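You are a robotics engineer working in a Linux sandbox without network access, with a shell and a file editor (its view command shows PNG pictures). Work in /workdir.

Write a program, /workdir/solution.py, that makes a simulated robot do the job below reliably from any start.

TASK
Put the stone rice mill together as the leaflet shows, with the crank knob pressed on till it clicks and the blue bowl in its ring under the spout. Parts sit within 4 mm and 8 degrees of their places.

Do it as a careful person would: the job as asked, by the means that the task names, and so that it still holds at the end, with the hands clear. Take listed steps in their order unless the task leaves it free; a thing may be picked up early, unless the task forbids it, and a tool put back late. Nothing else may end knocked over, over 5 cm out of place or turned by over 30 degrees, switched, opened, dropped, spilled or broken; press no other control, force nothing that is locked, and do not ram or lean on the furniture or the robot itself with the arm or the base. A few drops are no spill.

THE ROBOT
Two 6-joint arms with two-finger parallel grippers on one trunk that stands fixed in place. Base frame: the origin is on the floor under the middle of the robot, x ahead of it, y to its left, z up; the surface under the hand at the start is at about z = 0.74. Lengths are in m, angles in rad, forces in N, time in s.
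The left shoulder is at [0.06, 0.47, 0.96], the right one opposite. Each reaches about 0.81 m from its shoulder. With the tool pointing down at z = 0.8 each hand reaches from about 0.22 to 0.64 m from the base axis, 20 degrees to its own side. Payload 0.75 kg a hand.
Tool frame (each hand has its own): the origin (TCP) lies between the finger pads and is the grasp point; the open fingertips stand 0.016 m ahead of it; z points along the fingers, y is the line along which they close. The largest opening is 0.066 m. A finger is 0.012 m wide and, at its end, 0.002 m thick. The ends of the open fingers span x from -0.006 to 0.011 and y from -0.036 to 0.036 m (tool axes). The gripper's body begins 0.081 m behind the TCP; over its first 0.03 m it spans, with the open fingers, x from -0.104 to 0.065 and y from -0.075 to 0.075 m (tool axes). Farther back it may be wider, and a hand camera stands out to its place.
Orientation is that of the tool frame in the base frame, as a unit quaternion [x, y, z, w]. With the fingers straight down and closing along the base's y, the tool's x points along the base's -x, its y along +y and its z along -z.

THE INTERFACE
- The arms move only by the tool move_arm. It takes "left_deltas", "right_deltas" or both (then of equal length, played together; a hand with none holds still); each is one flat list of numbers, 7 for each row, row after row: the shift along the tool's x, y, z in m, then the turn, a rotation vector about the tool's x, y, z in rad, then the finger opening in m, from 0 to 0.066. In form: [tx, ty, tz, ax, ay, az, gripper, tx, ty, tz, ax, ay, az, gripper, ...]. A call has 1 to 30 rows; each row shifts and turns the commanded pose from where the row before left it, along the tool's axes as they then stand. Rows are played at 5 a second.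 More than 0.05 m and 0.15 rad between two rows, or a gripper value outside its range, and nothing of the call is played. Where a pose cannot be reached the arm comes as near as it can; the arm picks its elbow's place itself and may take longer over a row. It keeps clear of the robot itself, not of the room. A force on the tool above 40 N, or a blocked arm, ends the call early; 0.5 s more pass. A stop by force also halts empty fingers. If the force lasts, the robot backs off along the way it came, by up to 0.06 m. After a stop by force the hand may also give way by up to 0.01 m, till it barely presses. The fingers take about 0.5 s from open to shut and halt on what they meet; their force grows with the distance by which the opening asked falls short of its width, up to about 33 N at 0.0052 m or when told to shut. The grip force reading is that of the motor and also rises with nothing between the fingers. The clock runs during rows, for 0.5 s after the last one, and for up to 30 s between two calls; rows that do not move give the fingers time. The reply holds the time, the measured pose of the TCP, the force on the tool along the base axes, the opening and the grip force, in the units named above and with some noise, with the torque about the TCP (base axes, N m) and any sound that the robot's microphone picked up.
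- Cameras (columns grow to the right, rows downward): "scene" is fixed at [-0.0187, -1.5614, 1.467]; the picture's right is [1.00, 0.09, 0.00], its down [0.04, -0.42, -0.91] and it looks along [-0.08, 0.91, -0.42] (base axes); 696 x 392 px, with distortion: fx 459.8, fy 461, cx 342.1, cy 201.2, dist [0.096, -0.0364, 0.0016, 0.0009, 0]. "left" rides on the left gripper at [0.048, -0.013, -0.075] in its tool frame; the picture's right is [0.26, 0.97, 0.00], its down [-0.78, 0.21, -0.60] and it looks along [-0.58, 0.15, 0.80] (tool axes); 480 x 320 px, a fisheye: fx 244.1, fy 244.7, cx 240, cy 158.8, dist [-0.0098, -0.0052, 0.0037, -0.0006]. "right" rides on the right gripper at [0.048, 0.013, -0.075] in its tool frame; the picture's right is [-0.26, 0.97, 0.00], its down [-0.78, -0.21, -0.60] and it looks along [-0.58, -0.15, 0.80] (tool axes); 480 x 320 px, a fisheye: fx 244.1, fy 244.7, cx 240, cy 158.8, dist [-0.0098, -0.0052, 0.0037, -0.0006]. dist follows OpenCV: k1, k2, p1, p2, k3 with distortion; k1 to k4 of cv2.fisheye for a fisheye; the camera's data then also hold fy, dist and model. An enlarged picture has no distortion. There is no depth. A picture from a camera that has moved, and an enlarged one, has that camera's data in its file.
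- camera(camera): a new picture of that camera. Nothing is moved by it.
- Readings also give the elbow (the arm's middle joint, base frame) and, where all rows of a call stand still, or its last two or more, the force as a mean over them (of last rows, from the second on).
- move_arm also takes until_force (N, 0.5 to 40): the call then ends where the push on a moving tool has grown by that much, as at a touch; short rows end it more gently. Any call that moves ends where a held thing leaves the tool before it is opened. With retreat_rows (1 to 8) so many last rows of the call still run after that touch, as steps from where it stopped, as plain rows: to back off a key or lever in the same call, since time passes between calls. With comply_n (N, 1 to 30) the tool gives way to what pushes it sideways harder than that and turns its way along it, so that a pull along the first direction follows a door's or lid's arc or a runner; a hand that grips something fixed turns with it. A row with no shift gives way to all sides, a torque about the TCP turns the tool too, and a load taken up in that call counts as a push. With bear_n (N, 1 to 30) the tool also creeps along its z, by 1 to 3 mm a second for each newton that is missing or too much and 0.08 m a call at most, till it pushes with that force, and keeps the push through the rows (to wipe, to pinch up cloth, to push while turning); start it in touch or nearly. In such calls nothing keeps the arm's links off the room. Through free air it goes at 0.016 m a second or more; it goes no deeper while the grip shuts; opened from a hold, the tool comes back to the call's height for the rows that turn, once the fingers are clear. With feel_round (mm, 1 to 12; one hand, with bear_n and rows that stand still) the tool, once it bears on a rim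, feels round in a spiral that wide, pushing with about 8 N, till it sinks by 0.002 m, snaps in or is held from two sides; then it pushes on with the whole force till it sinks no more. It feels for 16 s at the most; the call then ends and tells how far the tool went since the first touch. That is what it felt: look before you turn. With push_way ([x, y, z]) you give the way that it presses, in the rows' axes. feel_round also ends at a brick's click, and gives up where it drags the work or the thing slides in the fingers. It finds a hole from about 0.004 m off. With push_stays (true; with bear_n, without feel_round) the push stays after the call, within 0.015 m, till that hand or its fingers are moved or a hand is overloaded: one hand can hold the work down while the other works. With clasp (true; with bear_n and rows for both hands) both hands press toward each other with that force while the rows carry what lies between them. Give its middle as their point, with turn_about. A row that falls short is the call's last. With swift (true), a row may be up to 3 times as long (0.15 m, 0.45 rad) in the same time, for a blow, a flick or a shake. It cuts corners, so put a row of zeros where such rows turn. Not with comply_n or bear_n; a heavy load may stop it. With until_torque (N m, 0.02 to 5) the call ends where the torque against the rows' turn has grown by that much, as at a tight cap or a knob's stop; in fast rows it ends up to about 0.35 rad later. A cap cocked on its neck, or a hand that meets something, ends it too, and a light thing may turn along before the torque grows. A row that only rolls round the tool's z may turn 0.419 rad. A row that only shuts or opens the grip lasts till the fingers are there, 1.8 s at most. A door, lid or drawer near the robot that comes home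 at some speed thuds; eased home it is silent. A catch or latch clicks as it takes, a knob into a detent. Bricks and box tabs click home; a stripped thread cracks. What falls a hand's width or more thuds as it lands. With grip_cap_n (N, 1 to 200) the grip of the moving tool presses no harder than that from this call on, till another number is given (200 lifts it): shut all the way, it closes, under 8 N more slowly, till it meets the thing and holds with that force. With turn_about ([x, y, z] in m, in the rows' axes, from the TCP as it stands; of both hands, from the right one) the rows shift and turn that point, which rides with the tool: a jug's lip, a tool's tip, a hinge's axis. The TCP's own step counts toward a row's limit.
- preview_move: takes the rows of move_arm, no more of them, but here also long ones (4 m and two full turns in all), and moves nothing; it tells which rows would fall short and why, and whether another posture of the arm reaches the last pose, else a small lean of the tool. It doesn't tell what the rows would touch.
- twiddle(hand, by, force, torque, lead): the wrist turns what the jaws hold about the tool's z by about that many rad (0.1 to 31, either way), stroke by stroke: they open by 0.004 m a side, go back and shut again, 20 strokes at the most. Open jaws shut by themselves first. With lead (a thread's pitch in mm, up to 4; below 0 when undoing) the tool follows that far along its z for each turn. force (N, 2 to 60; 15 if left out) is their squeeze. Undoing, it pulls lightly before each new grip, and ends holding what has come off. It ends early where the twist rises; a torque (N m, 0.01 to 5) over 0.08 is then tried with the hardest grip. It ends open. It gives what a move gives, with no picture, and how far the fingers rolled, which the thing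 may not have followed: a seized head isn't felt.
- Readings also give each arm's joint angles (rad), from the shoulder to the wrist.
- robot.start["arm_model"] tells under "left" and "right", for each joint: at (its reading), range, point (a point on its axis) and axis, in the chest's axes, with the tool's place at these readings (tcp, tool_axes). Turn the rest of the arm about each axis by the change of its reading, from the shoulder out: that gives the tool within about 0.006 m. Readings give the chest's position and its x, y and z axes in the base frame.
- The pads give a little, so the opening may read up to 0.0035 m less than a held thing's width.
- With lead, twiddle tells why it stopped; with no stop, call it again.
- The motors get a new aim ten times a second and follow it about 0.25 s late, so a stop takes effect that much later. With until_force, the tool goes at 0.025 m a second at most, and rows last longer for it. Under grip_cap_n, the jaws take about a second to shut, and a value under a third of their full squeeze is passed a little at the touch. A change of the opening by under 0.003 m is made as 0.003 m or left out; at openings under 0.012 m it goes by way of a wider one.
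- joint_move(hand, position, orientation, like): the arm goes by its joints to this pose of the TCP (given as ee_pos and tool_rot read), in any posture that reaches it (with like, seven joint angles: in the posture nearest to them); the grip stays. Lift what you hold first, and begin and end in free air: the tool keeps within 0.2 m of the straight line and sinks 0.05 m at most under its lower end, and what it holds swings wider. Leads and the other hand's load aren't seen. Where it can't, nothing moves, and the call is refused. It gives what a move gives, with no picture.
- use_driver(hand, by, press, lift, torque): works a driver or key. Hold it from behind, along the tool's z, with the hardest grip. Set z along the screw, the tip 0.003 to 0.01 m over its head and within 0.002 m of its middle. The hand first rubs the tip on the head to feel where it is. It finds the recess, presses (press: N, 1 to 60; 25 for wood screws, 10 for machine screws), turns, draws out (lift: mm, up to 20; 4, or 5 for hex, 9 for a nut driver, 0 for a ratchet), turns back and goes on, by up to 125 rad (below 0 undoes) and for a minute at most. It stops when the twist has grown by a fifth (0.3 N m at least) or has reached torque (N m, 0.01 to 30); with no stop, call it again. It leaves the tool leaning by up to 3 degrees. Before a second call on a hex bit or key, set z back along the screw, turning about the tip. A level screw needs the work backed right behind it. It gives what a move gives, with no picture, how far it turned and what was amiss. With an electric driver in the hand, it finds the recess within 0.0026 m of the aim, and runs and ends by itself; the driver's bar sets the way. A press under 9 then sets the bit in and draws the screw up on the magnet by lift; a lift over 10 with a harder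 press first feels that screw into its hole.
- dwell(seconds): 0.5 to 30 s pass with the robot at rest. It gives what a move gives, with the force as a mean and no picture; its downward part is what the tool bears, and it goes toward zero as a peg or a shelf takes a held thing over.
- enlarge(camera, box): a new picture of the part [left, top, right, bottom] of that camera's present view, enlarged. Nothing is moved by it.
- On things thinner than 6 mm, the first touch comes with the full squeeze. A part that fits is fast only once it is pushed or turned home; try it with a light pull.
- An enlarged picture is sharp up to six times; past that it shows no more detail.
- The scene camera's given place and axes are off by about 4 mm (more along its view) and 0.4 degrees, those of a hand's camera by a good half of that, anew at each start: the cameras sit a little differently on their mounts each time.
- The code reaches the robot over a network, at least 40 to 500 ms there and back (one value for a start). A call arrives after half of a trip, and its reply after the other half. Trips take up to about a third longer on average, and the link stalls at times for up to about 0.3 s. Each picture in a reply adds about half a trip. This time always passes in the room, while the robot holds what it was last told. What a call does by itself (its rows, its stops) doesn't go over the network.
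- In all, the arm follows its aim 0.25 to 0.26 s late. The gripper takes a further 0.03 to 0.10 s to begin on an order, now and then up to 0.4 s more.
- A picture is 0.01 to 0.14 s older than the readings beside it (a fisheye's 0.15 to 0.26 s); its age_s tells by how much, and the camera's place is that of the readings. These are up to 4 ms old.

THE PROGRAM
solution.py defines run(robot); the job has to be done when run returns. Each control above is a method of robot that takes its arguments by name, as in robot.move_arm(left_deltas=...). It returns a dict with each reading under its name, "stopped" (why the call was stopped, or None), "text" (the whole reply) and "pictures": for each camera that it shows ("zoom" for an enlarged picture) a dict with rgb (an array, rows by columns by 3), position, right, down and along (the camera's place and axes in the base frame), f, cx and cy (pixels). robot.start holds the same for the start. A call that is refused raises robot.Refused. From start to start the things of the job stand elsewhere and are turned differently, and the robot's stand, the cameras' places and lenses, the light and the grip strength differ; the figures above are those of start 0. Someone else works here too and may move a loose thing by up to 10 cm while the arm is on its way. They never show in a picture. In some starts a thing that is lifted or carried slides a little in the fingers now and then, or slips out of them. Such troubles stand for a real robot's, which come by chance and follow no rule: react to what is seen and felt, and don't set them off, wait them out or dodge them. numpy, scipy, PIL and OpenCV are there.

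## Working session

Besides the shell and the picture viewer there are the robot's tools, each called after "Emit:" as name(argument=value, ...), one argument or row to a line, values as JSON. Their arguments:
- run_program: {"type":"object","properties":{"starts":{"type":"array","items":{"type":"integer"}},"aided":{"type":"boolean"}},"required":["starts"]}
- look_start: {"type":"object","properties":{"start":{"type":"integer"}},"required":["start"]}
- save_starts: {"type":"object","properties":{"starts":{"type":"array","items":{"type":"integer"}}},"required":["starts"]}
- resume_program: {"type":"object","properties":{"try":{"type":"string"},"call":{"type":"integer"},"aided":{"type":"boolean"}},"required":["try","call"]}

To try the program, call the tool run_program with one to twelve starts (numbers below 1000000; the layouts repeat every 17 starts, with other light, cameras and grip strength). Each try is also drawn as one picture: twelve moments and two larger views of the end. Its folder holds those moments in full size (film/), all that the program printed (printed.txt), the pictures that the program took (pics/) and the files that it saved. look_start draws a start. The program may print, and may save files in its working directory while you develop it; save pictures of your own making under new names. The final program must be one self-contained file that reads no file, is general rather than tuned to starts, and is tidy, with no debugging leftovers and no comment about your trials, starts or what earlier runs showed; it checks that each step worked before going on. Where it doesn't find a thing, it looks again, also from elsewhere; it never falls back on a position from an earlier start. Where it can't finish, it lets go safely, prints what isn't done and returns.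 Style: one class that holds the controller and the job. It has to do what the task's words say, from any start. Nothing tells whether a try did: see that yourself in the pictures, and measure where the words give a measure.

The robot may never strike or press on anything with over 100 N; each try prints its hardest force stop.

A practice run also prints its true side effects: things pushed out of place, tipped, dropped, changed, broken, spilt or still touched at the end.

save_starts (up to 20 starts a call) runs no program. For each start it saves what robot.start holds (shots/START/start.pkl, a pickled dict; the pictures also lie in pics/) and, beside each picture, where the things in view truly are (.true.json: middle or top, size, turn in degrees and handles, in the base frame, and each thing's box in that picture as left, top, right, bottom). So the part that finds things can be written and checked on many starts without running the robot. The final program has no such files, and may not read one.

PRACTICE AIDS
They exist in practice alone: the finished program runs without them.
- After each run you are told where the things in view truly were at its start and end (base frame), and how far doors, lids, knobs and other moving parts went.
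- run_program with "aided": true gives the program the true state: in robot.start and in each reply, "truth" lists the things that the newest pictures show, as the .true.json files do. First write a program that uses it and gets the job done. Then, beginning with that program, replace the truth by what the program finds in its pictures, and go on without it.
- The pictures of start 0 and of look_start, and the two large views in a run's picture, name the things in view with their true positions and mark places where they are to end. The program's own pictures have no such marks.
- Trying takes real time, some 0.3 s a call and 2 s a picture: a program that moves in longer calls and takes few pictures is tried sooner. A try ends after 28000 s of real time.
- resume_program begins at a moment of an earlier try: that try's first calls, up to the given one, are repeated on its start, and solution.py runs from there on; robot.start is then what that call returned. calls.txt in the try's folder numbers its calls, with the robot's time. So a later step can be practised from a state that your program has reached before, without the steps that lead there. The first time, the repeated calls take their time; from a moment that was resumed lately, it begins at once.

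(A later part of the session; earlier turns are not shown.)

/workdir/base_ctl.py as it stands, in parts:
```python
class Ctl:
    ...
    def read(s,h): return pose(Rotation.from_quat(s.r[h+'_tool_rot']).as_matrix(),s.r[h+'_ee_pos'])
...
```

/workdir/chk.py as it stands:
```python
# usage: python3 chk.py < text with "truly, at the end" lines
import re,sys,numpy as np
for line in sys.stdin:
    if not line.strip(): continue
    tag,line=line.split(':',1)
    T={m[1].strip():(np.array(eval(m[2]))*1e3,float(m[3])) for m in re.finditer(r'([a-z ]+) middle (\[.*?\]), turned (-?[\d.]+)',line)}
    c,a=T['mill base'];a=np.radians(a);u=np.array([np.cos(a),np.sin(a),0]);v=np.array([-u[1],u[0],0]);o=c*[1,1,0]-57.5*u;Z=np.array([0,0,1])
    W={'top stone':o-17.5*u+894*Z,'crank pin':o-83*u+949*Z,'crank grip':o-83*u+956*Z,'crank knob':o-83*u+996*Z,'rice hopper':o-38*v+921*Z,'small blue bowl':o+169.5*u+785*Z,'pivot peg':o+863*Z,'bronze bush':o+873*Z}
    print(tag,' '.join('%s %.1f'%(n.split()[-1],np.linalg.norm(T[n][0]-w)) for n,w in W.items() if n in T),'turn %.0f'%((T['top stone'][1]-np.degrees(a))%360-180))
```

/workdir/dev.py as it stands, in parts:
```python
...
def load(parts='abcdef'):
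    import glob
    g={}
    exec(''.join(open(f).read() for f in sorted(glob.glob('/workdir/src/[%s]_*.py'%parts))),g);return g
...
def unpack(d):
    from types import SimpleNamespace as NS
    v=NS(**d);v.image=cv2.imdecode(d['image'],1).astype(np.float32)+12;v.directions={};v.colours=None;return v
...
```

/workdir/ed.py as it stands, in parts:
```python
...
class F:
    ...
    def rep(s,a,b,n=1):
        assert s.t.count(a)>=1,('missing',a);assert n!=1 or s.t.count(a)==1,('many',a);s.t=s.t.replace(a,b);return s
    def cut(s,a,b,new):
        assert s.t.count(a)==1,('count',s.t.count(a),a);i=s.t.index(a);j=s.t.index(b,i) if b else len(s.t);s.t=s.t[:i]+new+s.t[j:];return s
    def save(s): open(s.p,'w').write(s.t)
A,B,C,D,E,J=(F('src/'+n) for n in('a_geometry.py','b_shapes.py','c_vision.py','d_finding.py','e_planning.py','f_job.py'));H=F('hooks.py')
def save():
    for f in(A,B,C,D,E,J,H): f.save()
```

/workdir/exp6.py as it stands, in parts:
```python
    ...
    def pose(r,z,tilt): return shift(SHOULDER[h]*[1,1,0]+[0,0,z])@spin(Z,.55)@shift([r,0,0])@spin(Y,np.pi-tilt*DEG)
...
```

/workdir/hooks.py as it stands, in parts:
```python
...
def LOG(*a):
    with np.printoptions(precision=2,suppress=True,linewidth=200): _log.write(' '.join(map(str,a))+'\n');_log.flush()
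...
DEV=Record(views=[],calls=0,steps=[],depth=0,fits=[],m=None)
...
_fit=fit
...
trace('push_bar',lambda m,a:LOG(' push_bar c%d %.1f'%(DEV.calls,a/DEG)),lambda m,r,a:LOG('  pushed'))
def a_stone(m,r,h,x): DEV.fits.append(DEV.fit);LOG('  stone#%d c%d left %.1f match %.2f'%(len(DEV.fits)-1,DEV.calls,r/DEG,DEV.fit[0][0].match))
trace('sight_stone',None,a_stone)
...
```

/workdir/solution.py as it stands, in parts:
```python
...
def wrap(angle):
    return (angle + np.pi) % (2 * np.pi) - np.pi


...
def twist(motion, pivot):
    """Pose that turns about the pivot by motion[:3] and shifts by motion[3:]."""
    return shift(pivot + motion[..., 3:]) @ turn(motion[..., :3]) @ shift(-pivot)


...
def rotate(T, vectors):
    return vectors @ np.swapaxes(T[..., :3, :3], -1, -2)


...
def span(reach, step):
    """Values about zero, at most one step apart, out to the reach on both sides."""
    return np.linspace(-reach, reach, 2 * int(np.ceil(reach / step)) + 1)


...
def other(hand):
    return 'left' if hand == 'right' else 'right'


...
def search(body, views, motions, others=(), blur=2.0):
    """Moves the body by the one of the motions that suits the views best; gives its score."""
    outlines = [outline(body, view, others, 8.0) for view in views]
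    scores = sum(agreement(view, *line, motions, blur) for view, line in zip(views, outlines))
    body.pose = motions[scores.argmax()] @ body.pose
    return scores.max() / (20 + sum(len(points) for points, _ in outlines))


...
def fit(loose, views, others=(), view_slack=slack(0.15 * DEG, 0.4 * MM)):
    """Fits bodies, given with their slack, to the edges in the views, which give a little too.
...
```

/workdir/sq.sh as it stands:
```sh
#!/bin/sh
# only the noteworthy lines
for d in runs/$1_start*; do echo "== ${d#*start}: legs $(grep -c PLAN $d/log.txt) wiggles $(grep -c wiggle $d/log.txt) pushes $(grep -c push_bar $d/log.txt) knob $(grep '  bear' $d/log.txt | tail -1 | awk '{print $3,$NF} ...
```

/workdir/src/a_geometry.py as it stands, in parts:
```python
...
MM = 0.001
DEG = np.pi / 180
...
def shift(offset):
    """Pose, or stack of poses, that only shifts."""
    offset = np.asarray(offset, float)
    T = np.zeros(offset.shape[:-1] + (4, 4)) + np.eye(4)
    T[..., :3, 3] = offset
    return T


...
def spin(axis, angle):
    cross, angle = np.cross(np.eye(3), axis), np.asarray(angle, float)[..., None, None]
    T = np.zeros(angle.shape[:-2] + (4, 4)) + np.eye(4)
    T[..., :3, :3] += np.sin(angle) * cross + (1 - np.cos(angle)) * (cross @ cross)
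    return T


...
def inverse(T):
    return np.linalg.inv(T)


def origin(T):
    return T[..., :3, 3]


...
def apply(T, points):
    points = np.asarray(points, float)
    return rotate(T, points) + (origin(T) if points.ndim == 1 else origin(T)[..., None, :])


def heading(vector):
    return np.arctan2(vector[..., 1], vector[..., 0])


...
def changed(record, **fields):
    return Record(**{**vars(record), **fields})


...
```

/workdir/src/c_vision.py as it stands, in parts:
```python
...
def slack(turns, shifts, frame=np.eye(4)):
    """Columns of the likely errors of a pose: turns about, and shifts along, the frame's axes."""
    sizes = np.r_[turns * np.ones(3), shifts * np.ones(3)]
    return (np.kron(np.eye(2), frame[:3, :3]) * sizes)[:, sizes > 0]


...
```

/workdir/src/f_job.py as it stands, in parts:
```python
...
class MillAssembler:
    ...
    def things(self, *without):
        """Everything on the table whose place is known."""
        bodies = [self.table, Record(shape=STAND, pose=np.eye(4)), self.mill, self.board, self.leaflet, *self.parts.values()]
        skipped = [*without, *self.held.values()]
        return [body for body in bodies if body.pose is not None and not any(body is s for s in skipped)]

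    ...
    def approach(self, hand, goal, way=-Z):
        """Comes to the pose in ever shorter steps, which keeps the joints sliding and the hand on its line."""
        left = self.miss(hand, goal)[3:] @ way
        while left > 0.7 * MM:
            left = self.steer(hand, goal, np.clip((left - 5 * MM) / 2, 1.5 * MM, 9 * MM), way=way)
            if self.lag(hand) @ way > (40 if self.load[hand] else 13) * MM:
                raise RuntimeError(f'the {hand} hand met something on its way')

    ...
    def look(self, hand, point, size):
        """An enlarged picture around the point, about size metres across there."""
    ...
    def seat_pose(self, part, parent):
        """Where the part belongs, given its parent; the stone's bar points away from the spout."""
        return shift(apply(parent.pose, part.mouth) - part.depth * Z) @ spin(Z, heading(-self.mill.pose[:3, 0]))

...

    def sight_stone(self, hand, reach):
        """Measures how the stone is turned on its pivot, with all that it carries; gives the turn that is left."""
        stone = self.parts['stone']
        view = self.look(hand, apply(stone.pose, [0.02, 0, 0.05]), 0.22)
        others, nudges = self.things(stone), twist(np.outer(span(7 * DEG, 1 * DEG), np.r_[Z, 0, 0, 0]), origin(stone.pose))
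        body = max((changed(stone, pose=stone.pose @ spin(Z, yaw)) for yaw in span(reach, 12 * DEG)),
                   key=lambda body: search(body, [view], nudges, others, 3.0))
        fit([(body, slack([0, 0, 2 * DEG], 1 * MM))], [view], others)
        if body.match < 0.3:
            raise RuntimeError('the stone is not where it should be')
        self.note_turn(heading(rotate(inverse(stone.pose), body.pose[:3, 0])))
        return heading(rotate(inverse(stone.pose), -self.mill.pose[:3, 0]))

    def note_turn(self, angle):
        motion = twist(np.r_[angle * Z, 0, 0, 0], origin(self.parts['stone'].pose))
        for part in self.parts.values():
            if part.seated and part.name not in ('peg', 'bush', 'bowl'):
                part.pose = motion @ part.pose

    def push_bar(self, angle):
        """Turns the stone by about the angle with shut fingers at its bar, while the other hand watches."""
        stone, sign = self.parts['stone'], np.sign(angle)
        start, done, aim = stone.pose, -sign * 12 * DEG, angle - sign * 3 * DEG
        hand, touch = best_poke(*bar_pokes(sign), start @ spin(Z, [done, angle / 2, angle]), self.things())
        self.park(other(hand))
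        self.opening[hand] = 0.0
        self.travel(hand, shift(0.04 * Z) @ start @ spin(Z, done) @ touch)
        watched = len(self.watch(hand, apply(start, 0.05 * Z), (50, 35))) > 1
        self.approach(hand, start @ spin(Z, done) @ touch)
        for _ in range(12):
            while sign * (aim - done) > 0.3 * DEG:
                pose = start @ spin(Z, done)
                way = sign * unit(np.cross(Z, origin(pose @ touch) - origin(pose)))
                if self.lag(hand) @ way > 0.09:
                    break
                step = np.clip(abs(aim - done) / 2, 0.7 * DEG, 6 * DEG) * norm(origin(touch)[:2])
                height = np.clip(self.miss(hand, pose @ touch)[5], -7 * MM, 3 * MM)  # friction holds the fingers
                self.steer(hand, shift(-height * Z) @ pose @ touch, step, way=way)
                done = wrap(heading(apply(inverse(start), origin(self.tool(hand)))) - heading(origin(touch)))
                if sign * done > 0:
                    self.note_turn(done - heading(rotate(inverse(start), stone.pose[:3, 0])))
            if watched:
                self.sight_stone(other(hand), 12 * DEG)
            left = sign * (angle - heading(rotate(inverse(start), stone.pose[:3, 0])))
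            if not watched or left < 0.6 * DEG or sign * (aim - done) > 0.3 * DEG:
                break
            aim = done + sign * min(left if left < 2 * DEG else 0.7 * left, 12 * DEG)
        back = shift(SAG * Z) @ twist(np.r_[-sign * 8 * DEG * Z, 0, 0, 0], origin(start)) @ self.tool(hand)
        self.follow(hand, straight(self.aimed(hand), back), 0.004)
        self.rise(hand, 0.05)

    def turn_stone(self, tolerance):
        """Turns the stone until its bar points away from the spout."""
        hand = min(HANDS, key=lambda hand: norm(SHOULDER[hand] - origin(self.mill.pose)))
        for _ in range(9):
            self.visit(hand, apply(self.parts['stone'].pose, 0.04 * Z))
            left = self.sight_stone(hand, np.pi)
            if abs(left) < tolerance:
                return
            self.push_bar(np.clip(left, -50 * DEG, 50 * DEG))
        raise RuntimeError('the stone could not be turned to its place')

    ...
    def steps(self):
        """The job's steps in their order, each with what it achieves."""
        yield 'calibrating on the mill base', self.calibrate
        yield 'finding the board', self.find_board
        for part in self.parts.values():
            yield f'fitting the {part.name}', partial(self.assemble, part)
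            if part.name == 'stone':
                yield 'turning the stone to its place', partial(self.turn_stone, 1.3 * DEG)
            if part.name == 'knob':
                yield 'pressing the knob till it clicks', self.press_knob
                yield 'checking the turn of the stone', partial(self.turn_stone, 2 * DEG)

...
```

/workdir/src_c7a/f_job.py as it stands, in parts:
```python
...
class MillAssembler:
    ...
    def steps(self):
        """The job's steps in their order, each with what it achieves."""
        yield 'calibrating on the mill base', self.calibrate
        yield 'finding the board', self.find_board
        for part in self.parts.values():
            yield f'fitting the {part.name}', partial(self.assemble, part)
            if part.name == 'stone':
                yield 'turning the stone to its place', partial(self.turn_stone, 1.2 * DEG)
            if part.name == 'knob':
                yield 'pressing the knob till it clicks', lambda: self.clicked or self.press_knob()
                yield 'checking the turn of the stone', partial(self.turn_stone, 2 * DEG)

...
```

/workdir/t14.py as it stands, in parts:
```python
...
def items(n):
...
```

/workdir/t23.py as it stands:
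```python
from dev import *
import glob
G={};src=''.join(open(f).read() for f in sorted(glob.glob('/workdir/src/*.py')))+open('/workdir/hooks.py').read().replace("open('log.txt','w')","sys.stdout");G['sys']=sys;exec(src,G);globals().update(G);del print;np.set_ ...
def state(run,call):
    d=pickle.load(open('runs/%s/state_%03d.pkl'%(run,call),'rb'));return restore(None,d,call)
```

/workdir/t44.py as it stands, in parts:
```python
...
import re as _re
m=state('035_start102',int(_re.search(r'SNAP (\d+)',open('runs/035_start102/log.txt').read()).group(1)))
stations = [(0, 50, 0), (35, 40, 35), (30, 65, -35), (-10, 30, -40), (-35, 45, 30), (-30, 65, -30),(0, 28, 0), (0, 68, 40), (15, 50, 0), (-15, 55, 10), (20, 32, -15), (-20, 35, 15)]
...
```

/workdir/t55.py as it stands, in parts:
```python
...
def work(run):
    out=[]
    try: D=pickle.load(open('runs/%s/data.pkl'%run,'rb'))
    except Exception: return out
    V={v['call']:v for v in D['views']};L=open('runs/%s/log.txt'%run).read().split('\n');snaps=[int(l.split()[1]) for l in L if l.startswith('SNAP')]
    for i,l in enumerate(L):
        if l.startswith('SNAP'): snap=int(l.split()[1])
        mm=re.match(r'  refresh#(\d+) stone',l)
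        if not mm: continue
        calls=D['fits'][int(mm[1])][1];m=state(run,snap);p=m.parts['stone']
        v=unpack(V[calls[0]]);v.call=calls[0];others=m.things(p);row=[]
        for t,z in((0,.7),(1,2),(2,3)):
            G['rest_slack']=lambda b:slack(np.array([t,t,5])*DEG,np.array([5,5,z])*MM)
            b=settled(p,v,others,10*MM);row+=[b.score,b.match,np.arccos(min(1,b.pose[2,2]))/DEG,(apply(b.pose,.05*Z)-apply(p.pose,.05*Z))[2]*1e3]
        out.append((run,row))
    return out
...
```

View /workdir/start0/pics/000_scene.png

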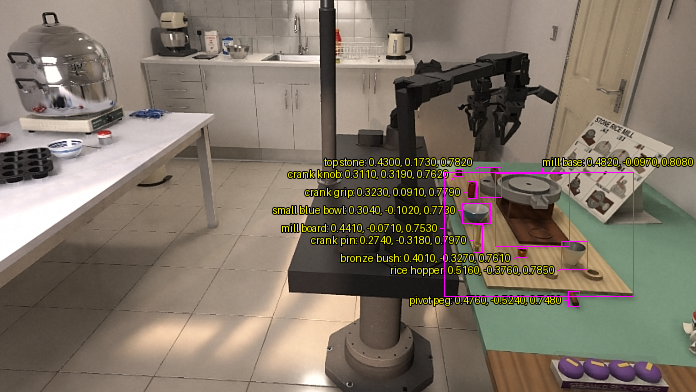

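```bash
cd /workdir; export OMP_NUM_THREADS=1; cat > t42.py <<'EOF'
from t23 import *
import re,builtins
P=builtins.print
TR={221:([.482,-.097],-89,[.482,.043],[.483,-.023],[.482,-.04],[.485,-.209]),223:([.525,.073],-164,[.662,.113],[.598,.095],[.581,.09],[.417,.042]),224:([.534,-.089],-92,[.542,.05],[.539,-.015],[.537,-.032],[.53,-.201]),225:([.492,.074],-91,[.494,.215],[.493,.15],[.493,.132],[.491,-.039]),227:([.533,.053],-89,[.533,.193],[.533,.128],[.532,.111],[.536,-.059]),228:([.587,.006],-93,[.597,.145],[.593,.08],[.591,.063],[.581,-.105]),230:([.56,.138],-3,[.419,.145],[.485,.143],[.502,.142],[.672,.134]),231:([.491,-.1],-90,[.494,.04],[.494,-.025],[.492,-.042],[.493,-.211]),232:([.493,-.187],-88,[.489,-.046],[.492,-.111],[.492,-.129],[.497,-.3]),234:([.541,.001],-90,[.543,.141],[.543,.076],[.542,.058],[.543,-.11]),235:([.591,0],-90,[.594,.139],[.593,.074],[.592,.058],[.59,-.11]),237:([.547,-.073],-89,[.545,.066],[.547,.001],[.546,-.015],[.548,-.185])}
for s,(c,a,k,st,pg,bw) in TR.items():
    run='051_start%d'%s;L=open('runs/%s/log.txt'%run).read();D=pickle.load(open('runs/%s/data.pkl'%run,'rb'))
    snaps=sorted(int(x) for x in re.findall(r'SNAP (\d+)',L));out=[]
    for n,call,left in re.findall(r'stone#(\d+) c(\d+) left (\S+)',L)[-3:]:
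        if abs(float(left))>3: continue
        m=state(run,min(x for x in snaps if x>=int(call)));bodies,calls=D['fits'][int(n)]
        v=unpack([w for w in D['views'] if w['call']==int(call)][-1]);stone=m.parts['stone']
        T=bodies[0].pose;T=shift([*origin(T)[:2],m.seat_pose(stone,m.mill)[2,3]])@spin(Z,heading(T[:3,0]))
        body,mill=changed(stone,pose=T),changed(m.mill)
        _fit([(body,slack([0,0,2*DEG],[1*MM,1*MM,0])),(mill,slack([0,0,.3*DEG],[1*MM,1*MM,0]))],[v],m.things(stone,m.mill),slack(0.15*DEG,0.7*MM))
        rel=inverse(mill.pose)@body.pose
        out.append('%s c%s old %s off %s crank y %.1f (%.2f %.2f/%d) mill %s %.2f'%(v.hand[0],call,left,(origin(rel)[:2]*1e3).round(1),apply(rel,[.083,0,0])[1]*1e3,body.match,mill.match,mill.seen,(origin(inverse(m.mill.pose)@mill.pose)[:2]*1e3).round(1),heading((inverse(m.mill.pose)@mill.pose)[:3,0])/DEG))
    F=inverse(shift([*c,0])@spin(Z,a*DEG)@shift([-.0575,0,0]));f=lambda p:(apply(F,[*p,0])[:2]*1e3).round(1)
    P(s,'truth knob',f(k),'stone',f(st)+[17.5,0],'peg',f(pg));[P('    ',o) for o in out]
EOF
sed -i 's/^P=builtins.print/P=builtins.print;_fit=G["_fit"]/' t42.py; python3 t42.py
```

```text
221 truth knob [-82.5   2.4] stone [1.  2.3] peg [0.5 1. ]
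     r c323 old 0.2 off [1.5 2.1] crank y 2.3 (0.82 0.82/268) mill [-0.2 -0.2] -0.05
     r c330 old 1.0 off [0.9 2. ] crank y 3.5 (0.84 0.85/466) mill [-0.5  0.2] 0.04
     r c529 old 1.1 off [1. 2.] crank y 3.2 (0.84 0.85/471) mill [-0.6  0.1] -0.21
223 truth knob [-85.2  -0.7] stone [-1.2 -1. ] peg [-1.  -0.9]
     l c438 old 0.7 off [-2.1  0.1] crank y 0.5 (0.71 0.80/399) mill [-1.8  0.5] -0.22
     l c693 old 0.7 off [-5.2  0.2] crank y 0.4 (0.62 0.80/386) mill [-0.8  0.7] -0.28
224 truth knob [-81.7   3.1] stone [0.9 2.4] peg [0.4 1. ]
     r c462 old 0.0 off [1.6 1.5] crank y 1.9 (0.82 0.79/279) mill [-0.6 -0.4] -0.02
     r c469 old 0.4 off [1.6 1.6] crank y 2.2 (0.83 0.81/392) mill [-0.7 -0.3] -0.12
     r c715 old 0.6 off [1.6 1.6] crank y 2.3 (0.84 0.82/403) mill [-0.8 -0.3] -0.11
225 truth knob [-83.5  -0.5] stone [-1.  -0.3] peg [-0.5 -0. ]
     l c459 old -0.2 off [-0.4 -0.3] crank y 0.0 (0.84 0.85/604) mill [0.1 0.2] 0.13
     l c743 old -0.1 off [-0.4 -0.3] crank y 0.1 (0.83 0.85/584) mill [0.3 0.3] 0.13
227 truth knob [-82.5   2.4] stone [0.  1.3] peg [-0.5  0. ]
     l c405 old 0.8 off [0.8 1.2] crank y 2.9 (0.86 0.86/706) mill [0.1 0.4] 0.28
     l c684 old 0.9 off [0.8 1.2] crank y 3.0 (0.86 0.85/672) mill [0.2 0.3] 0.23
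228 truth knob [-81.8   2.7] stone [0.8 2.1] peg [0.4 1. ]
     r c392 old 0.2 off [1.6 1.5] crank y 1.8 (0.80 0.78/311) mill [-0.2  0.1] -0.14
     l c399 old 0.7 off [0.5 1.7] crank y 2.7 (0.81 0.76/533) mill [0.6 0.4] 0.15
     l c674 old 0.9 off [0.4 1.7] crank y 2.9 (0.80 0.77/532) mill [0.6 0.3] 0.12
230 truth knob [-83.7  -0.4] stone [-0.2  1.1] peg [-0.6  1. ]
     l c355 old -1.0 off [0.1 1.3] crank y -0.1 (0.81 0.86/704) mill [-0.1 -0.2] 0.06
     l c642 old -1.0 off [0.1 1.3] crank y -0.2 (0.81 0.86/665) mill [-0.2 -0.3] 0.08
231 truth knob [-82.5   3. ] stone [0. 3.] peg [-0.5  1. ]
     r c322 old -0.0 off [1.8 2.3] crank y 2.3 (0.82 0.81/265) mill [ 0.1 -0.4] -0.06
     r c329 old 0.0 off [1.1 2.2] crank y 2.3 (0.86 0.86/484) mill [-0.2 -0.1] -0.14
     r c529 old 0.4 off [1. 2.] crank y 3.0 (0.86 0.85/482) mill [-0.3  0.3] 0.15
232 truth knob [-83.6   0.9] stone [-1.   1.7] peg [-0.5  1. ]
     r c405 old -0.7 off [-0.5  1. ] crank y -0.1 (0.87 0.86/511) mill [0.3 1. ] -0.11
     r c605 old -0.6 off [-0.4  1. ] crank y -0.0 (0.86 0.86/512) mill [0.1 1.2] -0.12
234 truth knob [-82.5   2. ] stone [0. 2.] peg [0.5 1. ]
     r c467 old 0.3 off [0.7 1.2] crank y 1.7 (0.82 0.82/256) mill [ 0.  -0.3] -0.02
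     l c475 old 0.3 off [-0.4  1.2] crank y 1.7 (0.83 0.78/514) mill [0.5 0.2] 0.18
     l c727 old 0.5 off [-0.5  1.2] crank y 1.7 (0.82 0.78/481) mill [0.7 0.2] 0.19
235 truth knob [-81.5   3. ] stone [1. 2.] peg [-0.5  1. ]
     r c415 old -0.4 off [2.  1.4] crank y 0.6 (0.82 0.79/306) mill [ 0.1 -0.3] -0.03
     l c422 old 0.2 off [1.  1.6] crank y 1.5 (0.80 0.80/547) mill [0.6 0.1] 0.12
     l c674 old 0.6 off [0.8 1.6] crank y 2.1 (0.81 0.77/514) mill [0.9 0.3] 0.13
237 truth knob [-81.5   0.4] stone [1.  1.3] peg [-0.5  0. ]
     r c368 old -0.5 off [2.4 1.8] crank y 0.7 (0.79 0.82/248) mill [ 0.  -0.4] -0.30
     r c375 old -0.3 off [1.9 1.8] crank y 1.4 (0.82 0.81/396) mill [-0.  -0.2] -0.08
     r c657 old 0.2 off [1.9 1.8] crank y 2.0 (0.81 0.81/404) mill [-0.1 -0.1] -0.11
```

```bash
cd /workdir; export OMP_NUM_THREADS=1; cp solution.py final_053.py; cat > e1.py <<'EOF'
from ed import *
J.cut('''    def sight_stone(self, hand, reach):''','''    def note_turn''','''    def sight_stone(self, hand, reach):
        """Measures how the stone lies on its pivot; gives the turn that is left until the crank is in line with the mill.

        The stone has play on the pivot, so the crank's place counts rather than the way that the bar points.
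        """
        stone, mill = self.parts['stone'], changed(self.mill)
        view = self.look(hand, apply(stone.pose, [0.02, 0, 0.05]), 0.22)
        level = shift([*origin(stone.pose)[:2], self.seat_pose(stone, mill)[2, 3]]) @ spin(Z, heading(stone.pose[:3, 0]))
        others, nudges = self.things(stone), twist(np.outer(span(7 * DEG, 1 * DEG), np.r_[Z, 0, 0, 0]), origin(level))
        body = max((changed(stone, pose=level @ spin(Z, yaw)) for yaw in span(reach, 12 * DEG)),
                   key=lambda body: search(body, [view], nudges, others, 3.0))
        flat = np.array([1, 1, 0]) * MM
        fit([(body, slack([0, 0, 2 * DEG], flat)), (mill, slack([0, 0, 0.3 * DEG], flat))], [view],
            self.things(stone, self.mill), slack(0.15 * DEG, 0.7 * MM))
        if body.match < 0.3:
            raise RuntimeError('the stone is not where it should be')
        self.note_turn(heading(rotate(inverse(stone.pose), body.pose[:3, 0])))
        return heading(apply(inverse(body.pose) @ mill.pose, -self.parts['pin'].mouth))

''')
J.rep('''    def push_bar(self, angle):
        """Turns the stone by about the angle with shut fingers at its bar, while the other hand watches."""
        stone, sign = self.parts['stone'], np.sign(angle)
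        start, done, aim = stone.pose, -sign * 12 * DEG, angle - sign * 3 * DEG
''','''    def push_bar(self, whole):
        """Makes the whole turn, or a stroke of it, with shut fingers at the stone's bar while the other hand watches."""
        stone, sign, angle = self.parts['stone'], np.sign(whole), np.clip(whole, -50 * DEG, 50 * DEG)
        start, done = stone.pose, -sign * 12 * DEG
''')
J.rep('''        self.approach(hand, start @ spin(Z, done) @ touch)
        for _ in range(12):
''','''        self.approach(hand, start @ spin(Z, done) @ touch)
        aim = angle - watched * sign * 3 * DEG
        for _ in range(12):
''')
J.rep('''            if watched:
                self.sight_stone(other(hand), 12 * DEG)
            left = sign * (angle - heading(rotate(inverse(start), stone.pose[:3, 0])))
            if not watched or left < 0.6 * DEG or sign * (aim - done) > 0.3 * DEG:
''','''            left = sign * wrap(self.sight_stone(other(hand), 12 * DEG) - whole + angle) if watched else 0.0
            if left < 0.6 * DEG or sign * (aim - done) > 0.3 * DEG:
''')
J.rep('''            self.push_bar(np.clip(left, -50 * DEG, 50 * DEG))''','''            self.push_bar(left)''')
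J.rep('partial(self.turn_stone, 2 * DEG)','partial(self.turn_stone, 1.7 * DEG)')
J.rep('partial(self.turn_stone, 1.3 * DEG)','partial(self.turn_stone, 1.2 * DEG)')
H.rep("LOG('  stone#%d c%d left %.1f match %.2f'%(len(DEV.fits)-1,DEV.calls,r/DEG,DEV.fit[0][0].match))","LOG('  stone#%d c%d left %.1f match %.2f'%(len(DEV.fits)-1,DEV.calls,r/DEG,DEV.fit[0][0].match),origin(inverse(DEV.fit[0][1].pose)@DEV.fit[0][0].pose)[:2]*1e3)")
save()
EOF
python3 e1.py; grep -n "def new_part" -A22 src/b_shapes.py | grep -n mouth; grep -n "def seat_pose" -A8 src/f_job.py; grep -h -A2 "push_bar" runs/04[4-7]_*/log.txt runs/051_*/log.txt | grep watch | awk '{print $2}' | sort | uniq -c; ./mk.sh; python3 -c "
import ast;ast.parse(open('solution.py').read())"
```

```text
1:200:def new_part(name, colours, tilts, grasps, parent, mouth, depth, either_way_up=False, weight=0.0, has_play=False,
5:204-    It goes into or onto its parent at the mouth, a point in the parent's frame, by the depth (mm). It comes down
6:205-    beside the mouth by a lead-in if something is overhead. A weight (N) is given where it bends the arm. A part
14:213-                  parent=parent, mouth=np.array(mouth) * MM, depth=depth * MM, lead_ins=np.array(lead_ins) * MM,
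483:    def seat_pose(self, part, parent):
484-        """Where the part belongs, given its parent; the stone's bar points away from the spout."""
485-        return shift(apply(parent.pose, part.mouth) - part.depth * Z) @ spin(Z, heading(-self.mill.pose[:3, 0]))
486-
487-    def parent(self, part):
488-        return self.parts.get(part.parent, self.mill)
489-
490-    def seat_places(self, part):
491-        """The part's seat; the stone may be set on at any turn, since it can be turned on its pivot."""
     76 2
```

Emit:
run_program(
  starts=[242,243,247,248,250,251,253,241,244,249,252,254],
)

```text
start 242: the program ran to its end; ended at 1158 s after 815 calls; force stops 0; side effects: none; picture: runs/054_start242/film.png
truly, at the start (base frame, m): mill base middle [0.491, 0.075, 0.808], turned -91.0 degrees; pivot peg middle [0.366, -0.223, 0.775], turned 30.0 degrees; bronze bush middle [0.3, -0.254, 0.761], turned 115.0 degrees; top stone middle [0.546, 0.342, 0.782], turned -83.0 degrees; crank pin middle [0.376, -0.279, 0.797], turned 21.0 degrees; crank grip middle [0.322, 0.176, 0.779], turned 125.0 degrees; rice hopper middle [0.659, -0.24, 0.761], turned 86.0 degrees; small blue bowl middle [0.323, -0.001, 0.773], turned 96.0 degrees; crank knob middle [0.303, 0.113, 0.762], turned -76.0 degrees; mill board middle [0.452, 0.103, 0.753], turned -91.0 degrees
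truly, at the end (base frame, m): mill base middle [0.492, 0.075, 0.808], turned -91.0 degrees; pivot peg middle [0.493, 0.132, 0.863], turned 55.0 degrees; bronze bush middle [0.492, 0.131, 0.873], turned 159.0 degrees; top stone middle [0.493, 0.148, 0.894], turned 89.0 degrees; crank pin middle [0.494, 0.213, 0.949], turned 72.0 degrees; crank grip middle [0.494, 0.213, 0.956], turned 138.0 degrees; rice hopper middle [0.455, 0.131, 0.921], turned 157.0 degrees; small blue bowl middle [0.49, -0.039, 0.785], turned 88.0 degrees; crank knob middle [0.494, 0.213, 0.996], turned -176.0 degrees; purple puto pack middle [0.446, -0.585, 0.762], turned 3.0 degrees

start 243: the program ran to its end; ended at 1304 s after 796 calls; force stops 0; side effects: none; picture: runs/054_start243/film.png
truly, at the start (base frame, m): mill base middle [0.54, -0.031, 0.808], turned -89.0 degrees; pivot peg middle [0.374, -0.383, 0.775], turned 169.0 degrees; bronze bush middle [0.444, -0.448, 0.753], turned 0.0 degrees; top stone middle [0.587, 0.281, 0.782], turned -32.0 degrees; crank pin middle [0.429, -0.24, 0.797], turned 19.0 degrees; crank grip middle [0.355, 0.255, 0.779], turned 15.0 degrees; rice hopper middle [0.56, -0.368, 0.785], turned 117.0 degrees; small blue bowl middle [0.339, -0.065, 0.773], turned 115.0 degrees; crank knob middle [0.327, 0.128, 0.762], turned -54.0 degrees; mill board middle [0.5, -0.004, 0.753], turned -89.0 degrees
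truly, at the end (base frame, m): mill base middle [0.541, -0.031, 0.808], turned -89.0 degrees; pivot peg middle [0.541, 0.026, 0.864], turned -55.0 degrees; bronze bush middle [0.541, 0.026, 0.873], turned 133.0 degrees; top stone middle [0.542, 0.043, 0.894], turned 92.0 degrees; crank pin middle [0.54, 0.108, 0.949], turned 62.0 degrees; crank grip middle [0.541, 0.108, 0.956], turned 119.0 degrees; rice hopper middle [0.504, 0.024, 0.921], turned -107.0 degrees; small blue bowl middle [0.543, -0.144, 0.785], turned 98.0 degrees; crank knob middle [0.54, 0.108, 0.996], turned 78.0 degrees

start 247: the program ran to its end; ended at 936 s after 718 calls; force stops 4, the hardest at 40 N; side effects: mill bowl is still touched; picture: runs/054_start247/film.png
truly, at the start (base frame, m): mill base middle [0.559, 0.139, 0.808], turned -3.0 degrees; pivot peg middle [0.39, -0.274, 0.748], turned -1.0 degrees; bronze bush middle [0.399, -0.123, 0.761], turned 27.0 degrees; top stone middle [0.543, 0.427, 0.782], turned 165.0 degrees; crank pin middle [0.586, -0.233, 0.797], turned -7.0 degrees; crank grip middle [0.398, 0.361, 0.779], turned 179.0 degrees; rice hopper middle [0.633, -0.141, 0.785], turned -35.0 degrees; small blue bowl middle [0.315, -0.118, 0.773], turned 2.0 degrees; crank knob middle [0.316, 0.256, 0.762], turned -169.0 degrees; mill board middle [0.484, 0.181, 0.753], turned -89.0 degrees
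truly, at the end (base frame, m): mill base middle [0.561, 0.14, 0.808], turned -3.0 degrees; pivot peg middle [0.503, 0.143, 0.863], turned -127.0 degrees; bronze bush middle [0.504, 0.143, 0.873], turned 145.0 degrees; top stone middle [0.486, 0.144, 0.894], turned 179.0 degrees; crank grip middle [0.42, 0.145, 0.956], turned 132.0 degrees; rice hopper middle [0.503, 0.105, 0.921], turned -23.0 degrees; small blue bowl middle [0.663, 0.151, 0.817], turned 43.0 degrees; crank knob middle [0.421, 0.145, 0.996], turned 173.0 degrees; mill board middle [0.484, 0.181, 0.753], turned -89.0 degrees; mill leaflet middle [0.87, 0.412, 0.873], turned -89.0 degrees

start 248: the program ran to its end; ended at 837 s after 682 calls; force stops 0; side effects: none; picture: runs/054_start248/film.png
truly, at the start (base frame, m): mill base middle [0.491, -0.099, 0.808], turned -90.0 degrees; pivot peg middle [0.492, -0.459, 0.775], turned -36.0 degrees; bronze bush middle [0.402, -0.388, 0.761], turned 126.0 degrees; top stone middle [0.497, 0.211, 0.782], turned 45.0 degrees; crank pin middle [0.453, -0.391, 0.797], turned -86.0 degrees; crank grip middle [0.295, 0.057, 0.779], turned 0.0 degrees; rice hopper middle [0.663, -0.427, 0.761], turned -92.0 degrees; small blue bowl middle [0.309, -0.217, 0.773], turned -177.0 degrees; crank knob middle [0.284, 0.227, 0.762], turned -82.0 degrees; mill board middle [0.451, -0.072, 0.753], turned -90.0 degrees
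truly, at the end (base frame, m): mill base middle [0.491, -0.099, 0.808], turned -90.0 degrees; pivot peg middle [0.492, -0.042, 0.863], turned 11.0 degrees; bronze bush middle [0.493, -0.042, 0.873], turned -162.0 degrees; top stone middle [0.493, -0.025, 0.894], turned 91.0 degrees; crank pin middle [0.493, 0.041, 0.949], turned -170.0 degrees; crank grip middle [0.493, 0.04, 0.956], turned -105.0 degrees; rice hopper middle [0.455, -0.042, 0.921], turned -51.0 degrees; small blue bowl middle [0.491, -0.212, 0.785], turned -179.0 degrees; crank knob middle [0.493, 0.041, 0.996], turned 38.0 degrees

start 250: the program ran to its end; ended at 579 s after 350 calls; force stops 0; side effects: none; picture: runs/054_start250/film.png
truly, at the start (base frame, m): mill base middle [0.544, -0.107, 0.808], turned -90.0 degrees; pivot peg middle [0.521, -0.371, 0.775], turned 101.0 degrees; bronze bush middle [0.394, -0.113, 0.761], turned 50.0 degrees; top stone middle [0.579, 0.213, 0.782], turned -34.0 degrees; crank pin middle [0.327, -0.363, 0.797], turned 124.0 degrees; crank grip middle [0.424, 0.116, 0.779], turned 86.0 degrees; rice hopper middle [0.677, -0.342, 0.785], turned 106.0 degrees; small blue bowl middle [0.353, -0.25, 0.773], turned 126.0 degrees; crank knob middle [0.437, 0.241, 0.762], turned 150.0 degrees; mill board middle [0.504, -0.079, 0.753], turned -90.0 degrees
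truly, at the end (base frame, m): mill base middle [0.544, -0.107, 0.808], turned -90.0 degrees; pivot peg middle [0.545, -0.049, 0.863], turned 101.0 degrees; bronze bush middle [0.545, -0.049, 0.873], turned -171.0 degrees; top stone middle [0.33, 0.062, 0.782], turned -135.0 degrees; crank pin middle [0.327, -0.363, 0.797], turned 124.0 degrees; crank grip middle [0.424, 0.116, 0.779], turned 86.0 degrees; rice hopper middle [0.677, -0.342, 0.785], turned 106.0 degrees; small blue bowl middle [0.353, -0.25, 0.773], turned 126.0 degrees; crank knob middle [0.437, 0.241, 0.762], turned 150.0 degrees; mill board middle [0.504, -0.079, 0.753], turned -90.0 degrees

start 251: the program ran to its end; ended at 926 s after 768 calls; force stops 0; side effects: none; picture: runs/054_start251/film.png
truly, at the start (base frame, m): mill base middle [0.541, 0.001, 0.808], turned -90.0 degrees; pivot peg middle [0.377, -0.421, 0.748], turned -175.0 degrees; bronze bush middle [0.46, -0.361, 0.761], turned 28.0 degrees; top stone middle [0.507, 0.321, 0.782], turned -76.0 degrees; crank pin middle [0.469, -0.293, 0.797], turned 65.0 degrees; crank grip middle [0.406, 0.192, 0.779], turned -109.0 degrees; rice hopper middle [0.701, -0.304, 0.773], turned -114.0 degrees; small blue bowl middle [0.324, 0.05, 0.773], turned -146.0 degrees; crank knob middle [0.328, 0.38, 0.762], turned -33.0 degrees; mill board middle [0.501, 0.028, 0.753], turned -90.0 degrees
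truly, at the end (base frame, m): mill base middle [0.542, 0.0, 0.808], turned -90.0 degrees; pivot peg middle [0.542, 0.057, 0.863], turned -124.0 degrees; bronze bush middle [0.543, 0.057, 0.873], turned -70.0 degrees; top stone middle [0.543, 0.075, 0.894], turned 91.0 degrees; crank pin middle [0.543, 0.14, 0.949], turned 114.0 degrees; crank grip middle [0.542, 0.14, 0.956], turned -2.0 degrees; rice hopper middle [0.505, 0.057, 0.921], turned -97.0 degrees; small blue bowl middle [0.541, -0.112, 0.785], turned -177.0 degrees; crank knob middle [0.543, 0.14, 0.996], turned 69.0 degrees

start 253: the program ran to its end; ended at 1000 s after 826 calls; force stops 1, the hardest at 40 N; side effects: none; picture: runs/054_start253/film.png
truly, at the start (base frame, m): mill base middle [0.496, 0.222, 0.808], turned -89.0 degrees; pivot peg middle [0.294, -0.199, 0.748], turned -179.0 degrees; bronze bush middle [0.354, -0.058, 0.761], turned 178.0 degrees; top stone middle [0.538, 0.52, 0.782], turned -128.0 degrees; crank pin middle [0.295, 0.072, 0.797], turned 132.0 degrees; crank grip middle [0.391, 0.505, 0.779], turned 57.0 degrees; rice hopper middle [0.578, 0.006, 0.785], turned 31.0 degrees; small blue bowl middle [0.325, 0.195, 0.773], turned 67.0 degrees; crank knob middle [0.236, 0.298, 0.75], turned -32.0 degrees; mill board middle [0.456, 0.248, 0.753], turned -89.0 degrees
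truly, at the end (base frame, m): mill base middle [0.497, 0.222, 0.808], turned -89.0 degrees; pivot peg middle [0.494, 0.279, 0.864], turned 13.0 degrees; bronze bush middle [0.494, 0.279, 0.873], turned -106.0 degrees; top stone middle [0.492, 0.297, 0.894], turned 90.0 degrees; crank pin middle [0.492, 0.362, 0.949], turned 178.0 degrees; crank grip middle [0.492, 0.362, 0.956], turned 45.0 degrees; rice hopper middle [0.454, 0.279, 0.921], turned 48.0 degrees; small blue bowl middle [0.502, 0.109, 0.785], turned 78.0 degrees; crank knob middle [0.492, 0.362, 0.996], turned -164.0 degrees; purple puto pack middle [0.446, -0.485, 0.762], turned 3.0 degrees; mill board middle [0.456, 0.248, 0.753], turned -89.0 degrees

start 241: the program ran to its end; ended at 4023 s after 1855 calls; force stops 0; side effects: none; picture: runs/054_start241/film.png
truly, at the start (base frame, m): mill base middle [0.534, -0.09, 0.808], turned -92.0 degrees; pivot peg middle [0.491, -0.275, 0.775], turned -26.0 degrees; bronze bush middle [0.401, -0.402, 0.761], turned -110.0 degrees; top stone middle [0.499, 0.164, 0.782], turned -11.0 degrees; crank pin middle [0.429, -0.295, 0.797], turned -77.0 degrees; crank grip middle [0.351, 0.154, 0.779], turned 26.0 degrees; rice hopper middle [0.578, -0.344, 0.785], turned -124.0 degrees; small blue bowl middle [0.342, -0.172, 0.773], turned -121.0 degrees; crank knob middle [0.332, 0.227, 0.762], turned -29.0 degrees; mill board middle [0.495, -0.061, 0.753], turned -92.0 degrees
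truly, at the end (base frame, m): mill base middle [0.534, -0.089, 0.808], turned -92.0 degrees; bronze bush middle [0.538, -0.033, 0.873], turned 50.0 degrees; top stone middle [0.539, -0.016, 0.894], turned 88.0 degrees; crank pin middle [0.542, 0.05, 0.949], turned -36.0 degrees; crank grip middle [0.542, 0.05, 0.956], turned -98.0 degrees; rice hopper middle [0.579, -0.344, 0.785], turned -124.0 degrees; small blue bowl middle [0.343, -0.172, 0.773], turned -121.0 degrees; crank knob middle [0.542, 0.05, 0.996], turned -148.0 degrees; mill board middle [0.495, -0.061, 0.753], turned -92.0 degrees; steamer cloth middle [0.822, -0.635, 0.767], its own corners [[0.745, -0.582, 0.743], [0.711, -0.687, 0.742], [0.856, -0.707, 0.74], [0.85, -0.497, 0.787]], 25% lying open

start 244: the program ran to its end; ended at 862 s after 730 calls; force stops 0; side effects: none; picture: runs/054_start244/film.png
truly, at the start (base frame, m): mill base middle [0.533, 0.054, 0.808], turned -89.0 degrees; pivot peg middle [0.349, 0.104, 0.775], turned 2.0 degrees; bronze bush middle [0.543, -0.186, 0.761], turned 163.0 degrees; top stone middle [0.562, 0.378, 0.782], turned -98.0 degrees; crank pin middle [0.417, -0.325, 0.797], turned -3.0 degrees; crank grip middle [0.423, 0.376, 0.779], turned 95.0 degrees; rice hopper middle [0.692, -0.184, 0.773], turned 109.0 degrees; small blue bowl middle [0.337, 0.005, 0.773], turned -2.0 degrees; crank knob middle [0.429, 0.435, 0.762], turned -15.0 degrees; mill board middle [0.492, 0.08, 0.753], turned -89.0 degrees
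truly, at the end (base frame, m): mill base middle [0.533, 0.054, 0.808], turned -89.0 degrees; pivot peg middle [0.532, 0.111, 0.863], turned 5.0 degrees; top stone middle [0.533, 0.128, 0.894], turned 92.0 degrees; crank pin middle [0.531, 0.193, 0.949], turned 56.0 degrees; crank grip middle [0.531, 0.193, 0.956], turned 37.0 degrees; rice hopper middle [0.495, 0.109, 0.921], turned 157.0 degrees; small blue bowl middle [0.536, -0.058, 0.785], turned -43.0 degrees; crank knob middle [0.531, 0.193, 0.996], turned 2.0 degrees; purple puto pack middle [0.496, -0.635, 0.762], turned 3.0 degrees

start 249: the program ran to its end; ended at 1447 s after 852 calls; force stops 0; side effects: none; picture: runs/054_start249/film.png
truly, at the start (base frame, m): mill base middle [0.492, -0.187, 0.808], turned -88.0 degrees; pivot peg middle [0.244, -0.352, 0.748], turned -76.0 degrees; bronze bush middle [0.493, -0.471, 0.761], turned 15.0 degrees; top stone middle [0.483, 0.109, 0.782], turned -70.0 degrees; crank pin middle [0.395, -0.49, 0.797], turned -46.0 degrees; crank grip middle [0.318, 0.107, 0.779], turned 85.0 degrees; rice hopper middle [0.658, -0.275, 0.773], turned -97.0 degrees; small blue bowl middle [0.475, -0.569, 0.773], turned -4.0 degrees; crank knob middle [0.286, 0.24, 0.762], turned 22.0 degrees; mill board middle [0.452, -0.16, 0.753], turned -88.0 degrees
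truly, at the end (base frame, m): mill base middle [0.493, -0.187, 0.808], turned -88.0 degrees; pivot peg middle [0.491, -0.129, 0.863], turned 103.0 degrees; bronze bush middle [0.491, -0.128, 0.873], turned 55.0 degrees; top stone middle [0.491, -0.11, 0.894], turned 92.0 degrees; crank pin middle [0.489, -0.044, 0.949], turned -121.0 degrees; crank grip middle [0.49, -0.045, 0.956], turned 73.0 degrees; rice hopper middle [0.712, -0.216, 0.761], turned -67.0 degrees; small blue bowl middle [0.476, -0.569, 0.773], turned -4.0 degrees; crank knob middle [0.489, -0.044, 0.996], turned -65.0 degrees; mill board middle [0.452, -0.16, 0.753], turned -88.0 degrees; mill leaflet middle [0.831, 0.04, 0.873], turned -108.0 degrees

start 252: the program ran to its end; ended at 1180 s after 866 calls; force stops 0; side effects: none; picture: runs/054_start252/film.png
truly, at the start (base frame, m): mill base middle [0.591, 0.001, 0.808], turned -90.0 degrees; pivot peg middle [0.395, -0.364, 0.775], turned -23.0 degrees; bronze bush middle [0.391, -0.126, 0.761], turned 107.0 degrees; top stone middle [0.612, 0.316, 0.782], turned -75.0 degrees; crank pin middle [0.568, -0.23, 0.797], turned 180.0 degrees; crank grip middle [0.488, 0.213, 0.779], turned 42.0 degrees; rice hopper middle [0.729, -0.29, 0.785], turned -84.0 degrees; small blue bowl middle [0.393, -0.022, 0.773], turned 131.0 degrees; crank knob middle [0.46, 0.341, 0.762], turned 100.0 degrees; mill board middle [0.551, 0.028, 0.753], turned -90.0 degrees
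truly, at the end (base frame, m): mill base middle [0.593, 0.0, 0.808], turned -90.0 degrees; pivot peg middle [0.594, 0.057, 0.864], turned 56.0 degrees; bronze bush middle [0.594, 0.057, 0.873], turned 105.0 degrees; top stone middle [0.595, 0.074, 0.894], turned 92.0 degrees; crank grip middle [0.594, 0.139, 0.956], turned 124.0 degrees; rice hopper middle [0.556, 0.057, 0.921], turned -40.0 degrees; small blue bowl middle [0.593, -0.112, 0.785], turned 90.0 degrees; crank knob middle [0.594, 0.14, 0.996], turned -33.0 degrees

start 254: the program ran to its end; ended at 921 s after 750 calls; force stops 0; side effects: none; picture: runs/054_start254/film.png
truly, at the start (base frame, m): mill base middle [0.546, -0.073, 0.808], turned -89.0 degrees; pivot peg middle [0.538, -0.348, 0.775], turned 172.0 degrees; bronze bush middle [0.492, -0.304, 0.761], turned -12.0 degrees; top stone middle [0.566, 0.244, 0.782], turned -28.0 degrees; crank pin middle [0.366, -0.412, 0.797], turned -8.0 degrees; crank grip middle [0.417, 0.216, 0.779], turned 101.0 degrees; rice hopper middle [0.715, -0.294, 0.773], turned 26.0 degrees; small blue bowl middle [0.371, -0.274, 0.773], turned 16.0 degrees; crank knob middle [0.403, 0.332, 0.762], turned 54.0 degrees; mill board middle [0.506, -0.047, 0.753], turned -89.0 degrees
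truly, at the end (base frame, m): mill base middle [0.547, -0.073, 0.808], turned -89.0 degrees; pivot peg middle [0.546, -0.016, 0.863], turned 102.0 degrees; bronze bush middle [0.547, -0.016, 0.873], turned -117.0 degrees; top stone middle [0.546, 0.001, 0.894], turned 93.0 degrees; crank pin middle [0.544, 0.066, 0.949], turned 39.0 degrees; crank grip middle [0.544, 0.066, 0.956], turned -137.0 degrees; rice hopper middle [0.508, -0.018, 0.921], turned 59.0 degrees; small blue bowl middle [0.548, -0.185, 0.785], turned 32.0 degrees; crank knob middle [0.544, 0.066, 0.996], turned 144.0 degrees
```

```bash
cd /workdir; export OMP_NUM_THREADS=1; ./sq.sh 054 | cut -c1-170 | uniq -c | awk '{$1=$1};1' | head -90
```

```text
1 == 241: legs 12 wiggles 6 pushes 3 knob -8 True pokes 1 bowl
1 SEEK stone [0.36 0.03 0.77]
1 SEEK hopper [ 0.52 -0.25 0.79]
1 PRINT Trouble: the hopper was not found.
1 SEEK hopper [ 0.52 -0.25 0.79]
1 PRINT Trouble: the hopper was not found.
1 SEEK hopper [ 0.52 -0.25 0.79]
1 SEEK hopper [0.27 0.1 0.76]
1 SEEK hopper [ 0.24 -0.16 0.76]
1 PRINT Trouble: the hopper was not found.
1 raise RuntimeError(f'the {part.name} was not found')
1 RuntimeError: the hopper was not found
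1 == 242: legs 13 wiggles 3 pushes 0 knob -7 True pokes 0 bowl [ 0.6 -0.7 -0.6] True
1 SEEK knob [0.31 0.11 0.76]
1 == 243: legs 11 wiggles 2 pushes 1 knob -8 True pokes 0 bowl [ 1.2 -0.4 -0.2] True
1 == 244: legs 11 wiggles 0 pushes 0 knob -8 True pokes 0 bowl [ 0.2 1.1 -0.3] True
1 == 247: legs 11 wiggles 5 pushes 0 knob -8 True pokes 0 bowl
1 STOP stopped in row 8 (right hand): the held thing left the tool
1 PRINT Trouble: the right arm was stopped: stopped in row 8 (right hand): the held thing left the tool
1 SEEK peg [0.5 0.15 0.88]
1 STOP stopped in row 1 (left hand): the force on the tool passed its limit at 40 N
1 PRINT Trying again: the left arm was stopped: stopped in row 1 (left hand): the force on the tool passed its limit at 40 N
1 STOP stopped in row 4 (left hand): the force on the tool passed its limit at 40 N
1 PRINT Trying again: the left arm was stopped: stopped in row 4 (left hand): the force on the tool passed its limit at 40 N
1 STOP stopped in row 4 (left hand): the force on the tool passed its limit at 40 N
1 PRINT Trying again: the left arm was stopped: stopped in row 4 (left hand): the force on the tool passed its limit at 40 N
1 PRINT Trying again: the left arm has no clear way.
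1 STOP stopped in row 2 (left hand): the force on the tool passed its limit at 40 N
1 PRINT Trouble: the left arm was stopped: stopped in row 2 (left hand): the force on the tool passed its limit at 40 N
1 == 248: legs 9 wiggles 3 pushes 1 knob -9 True pokes 0 bowl [ 0.3 -0.1 -0.1] True
1 == 249: legs 9 wiggles 2 pushes 3 knob -9 True pokes 0 bowl
1 SEEK hopper [ 0.66 -0.28 0.77]
1 PRINT Trouble: there is no way to carry the hopper.
1 SEEK hopper [ 0.71 -0.22 0.76]
1 PRINT Trouble: there is no way to carry the hopper.
1 SEEK hopper [ 0.71 -0.22 0.76]
1 PRINT Trouble: there is no way to carry the hopper.
1 raise RuntimeError(f'there is no way to carry the {part.name}')
1 RuntimeError: there is no way to carry the hopper
1 == 250: legs 7 wiggles 3 pushes 0 knob pokes 0 bowl
1 SEEK bush [ 0.4 -0.11 0.76]
1 STOP stopped in row 4 (right hand): the held thing left the tool
1 PRINT Trouble: the right arm was stopped: stopped in row 4 (right hand): the held thing left the tool
1 SEEK bush [ 0.4 -0.19 0.88]
1 STOP stopped in row 6 (right hand): the held thing left the tool
1 PRINT Trouble: the right arm was stopped: stopped in row 6 (right hand): the held thing left the tool
1 SEEK bush [ 0.38 -0.19 0.8 ]
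1 STOP stopped in row 13 (right hand): the held thing left the tool
1 PRINT Trouble: the right arm was stopped: stopped in row 13 (right hand): the held thing left the tool
1 == 251: legs 10 wiggles 2 pushes 2 knob -9 True pokes 0 bowl [-0.5 0. -0.5] True
1 == 252: legs 11 wiggles 7 pushes 3 knob -9 True pokes 0 bowl [ 1.1 0.3 -0.4] True
1 == 253: legs 12 wiggles 0 pushes 1 knob -5 True pokes 0 bowl [ 2.2 -0.4 0.2] True
1 STOP stopped in row 1 (right hand): the force on the tool passed its limit at 40 N
1 PRINT Trouble: the right arm was stopped: stopped in row 1 (right hand): the force on the tool passed its limit at 40 N
1 == 254: legs 10 wiggles 6 pushes 1 knob -8 True pokes 0 bowl [-1.3 -0.7 -0.3] True
```

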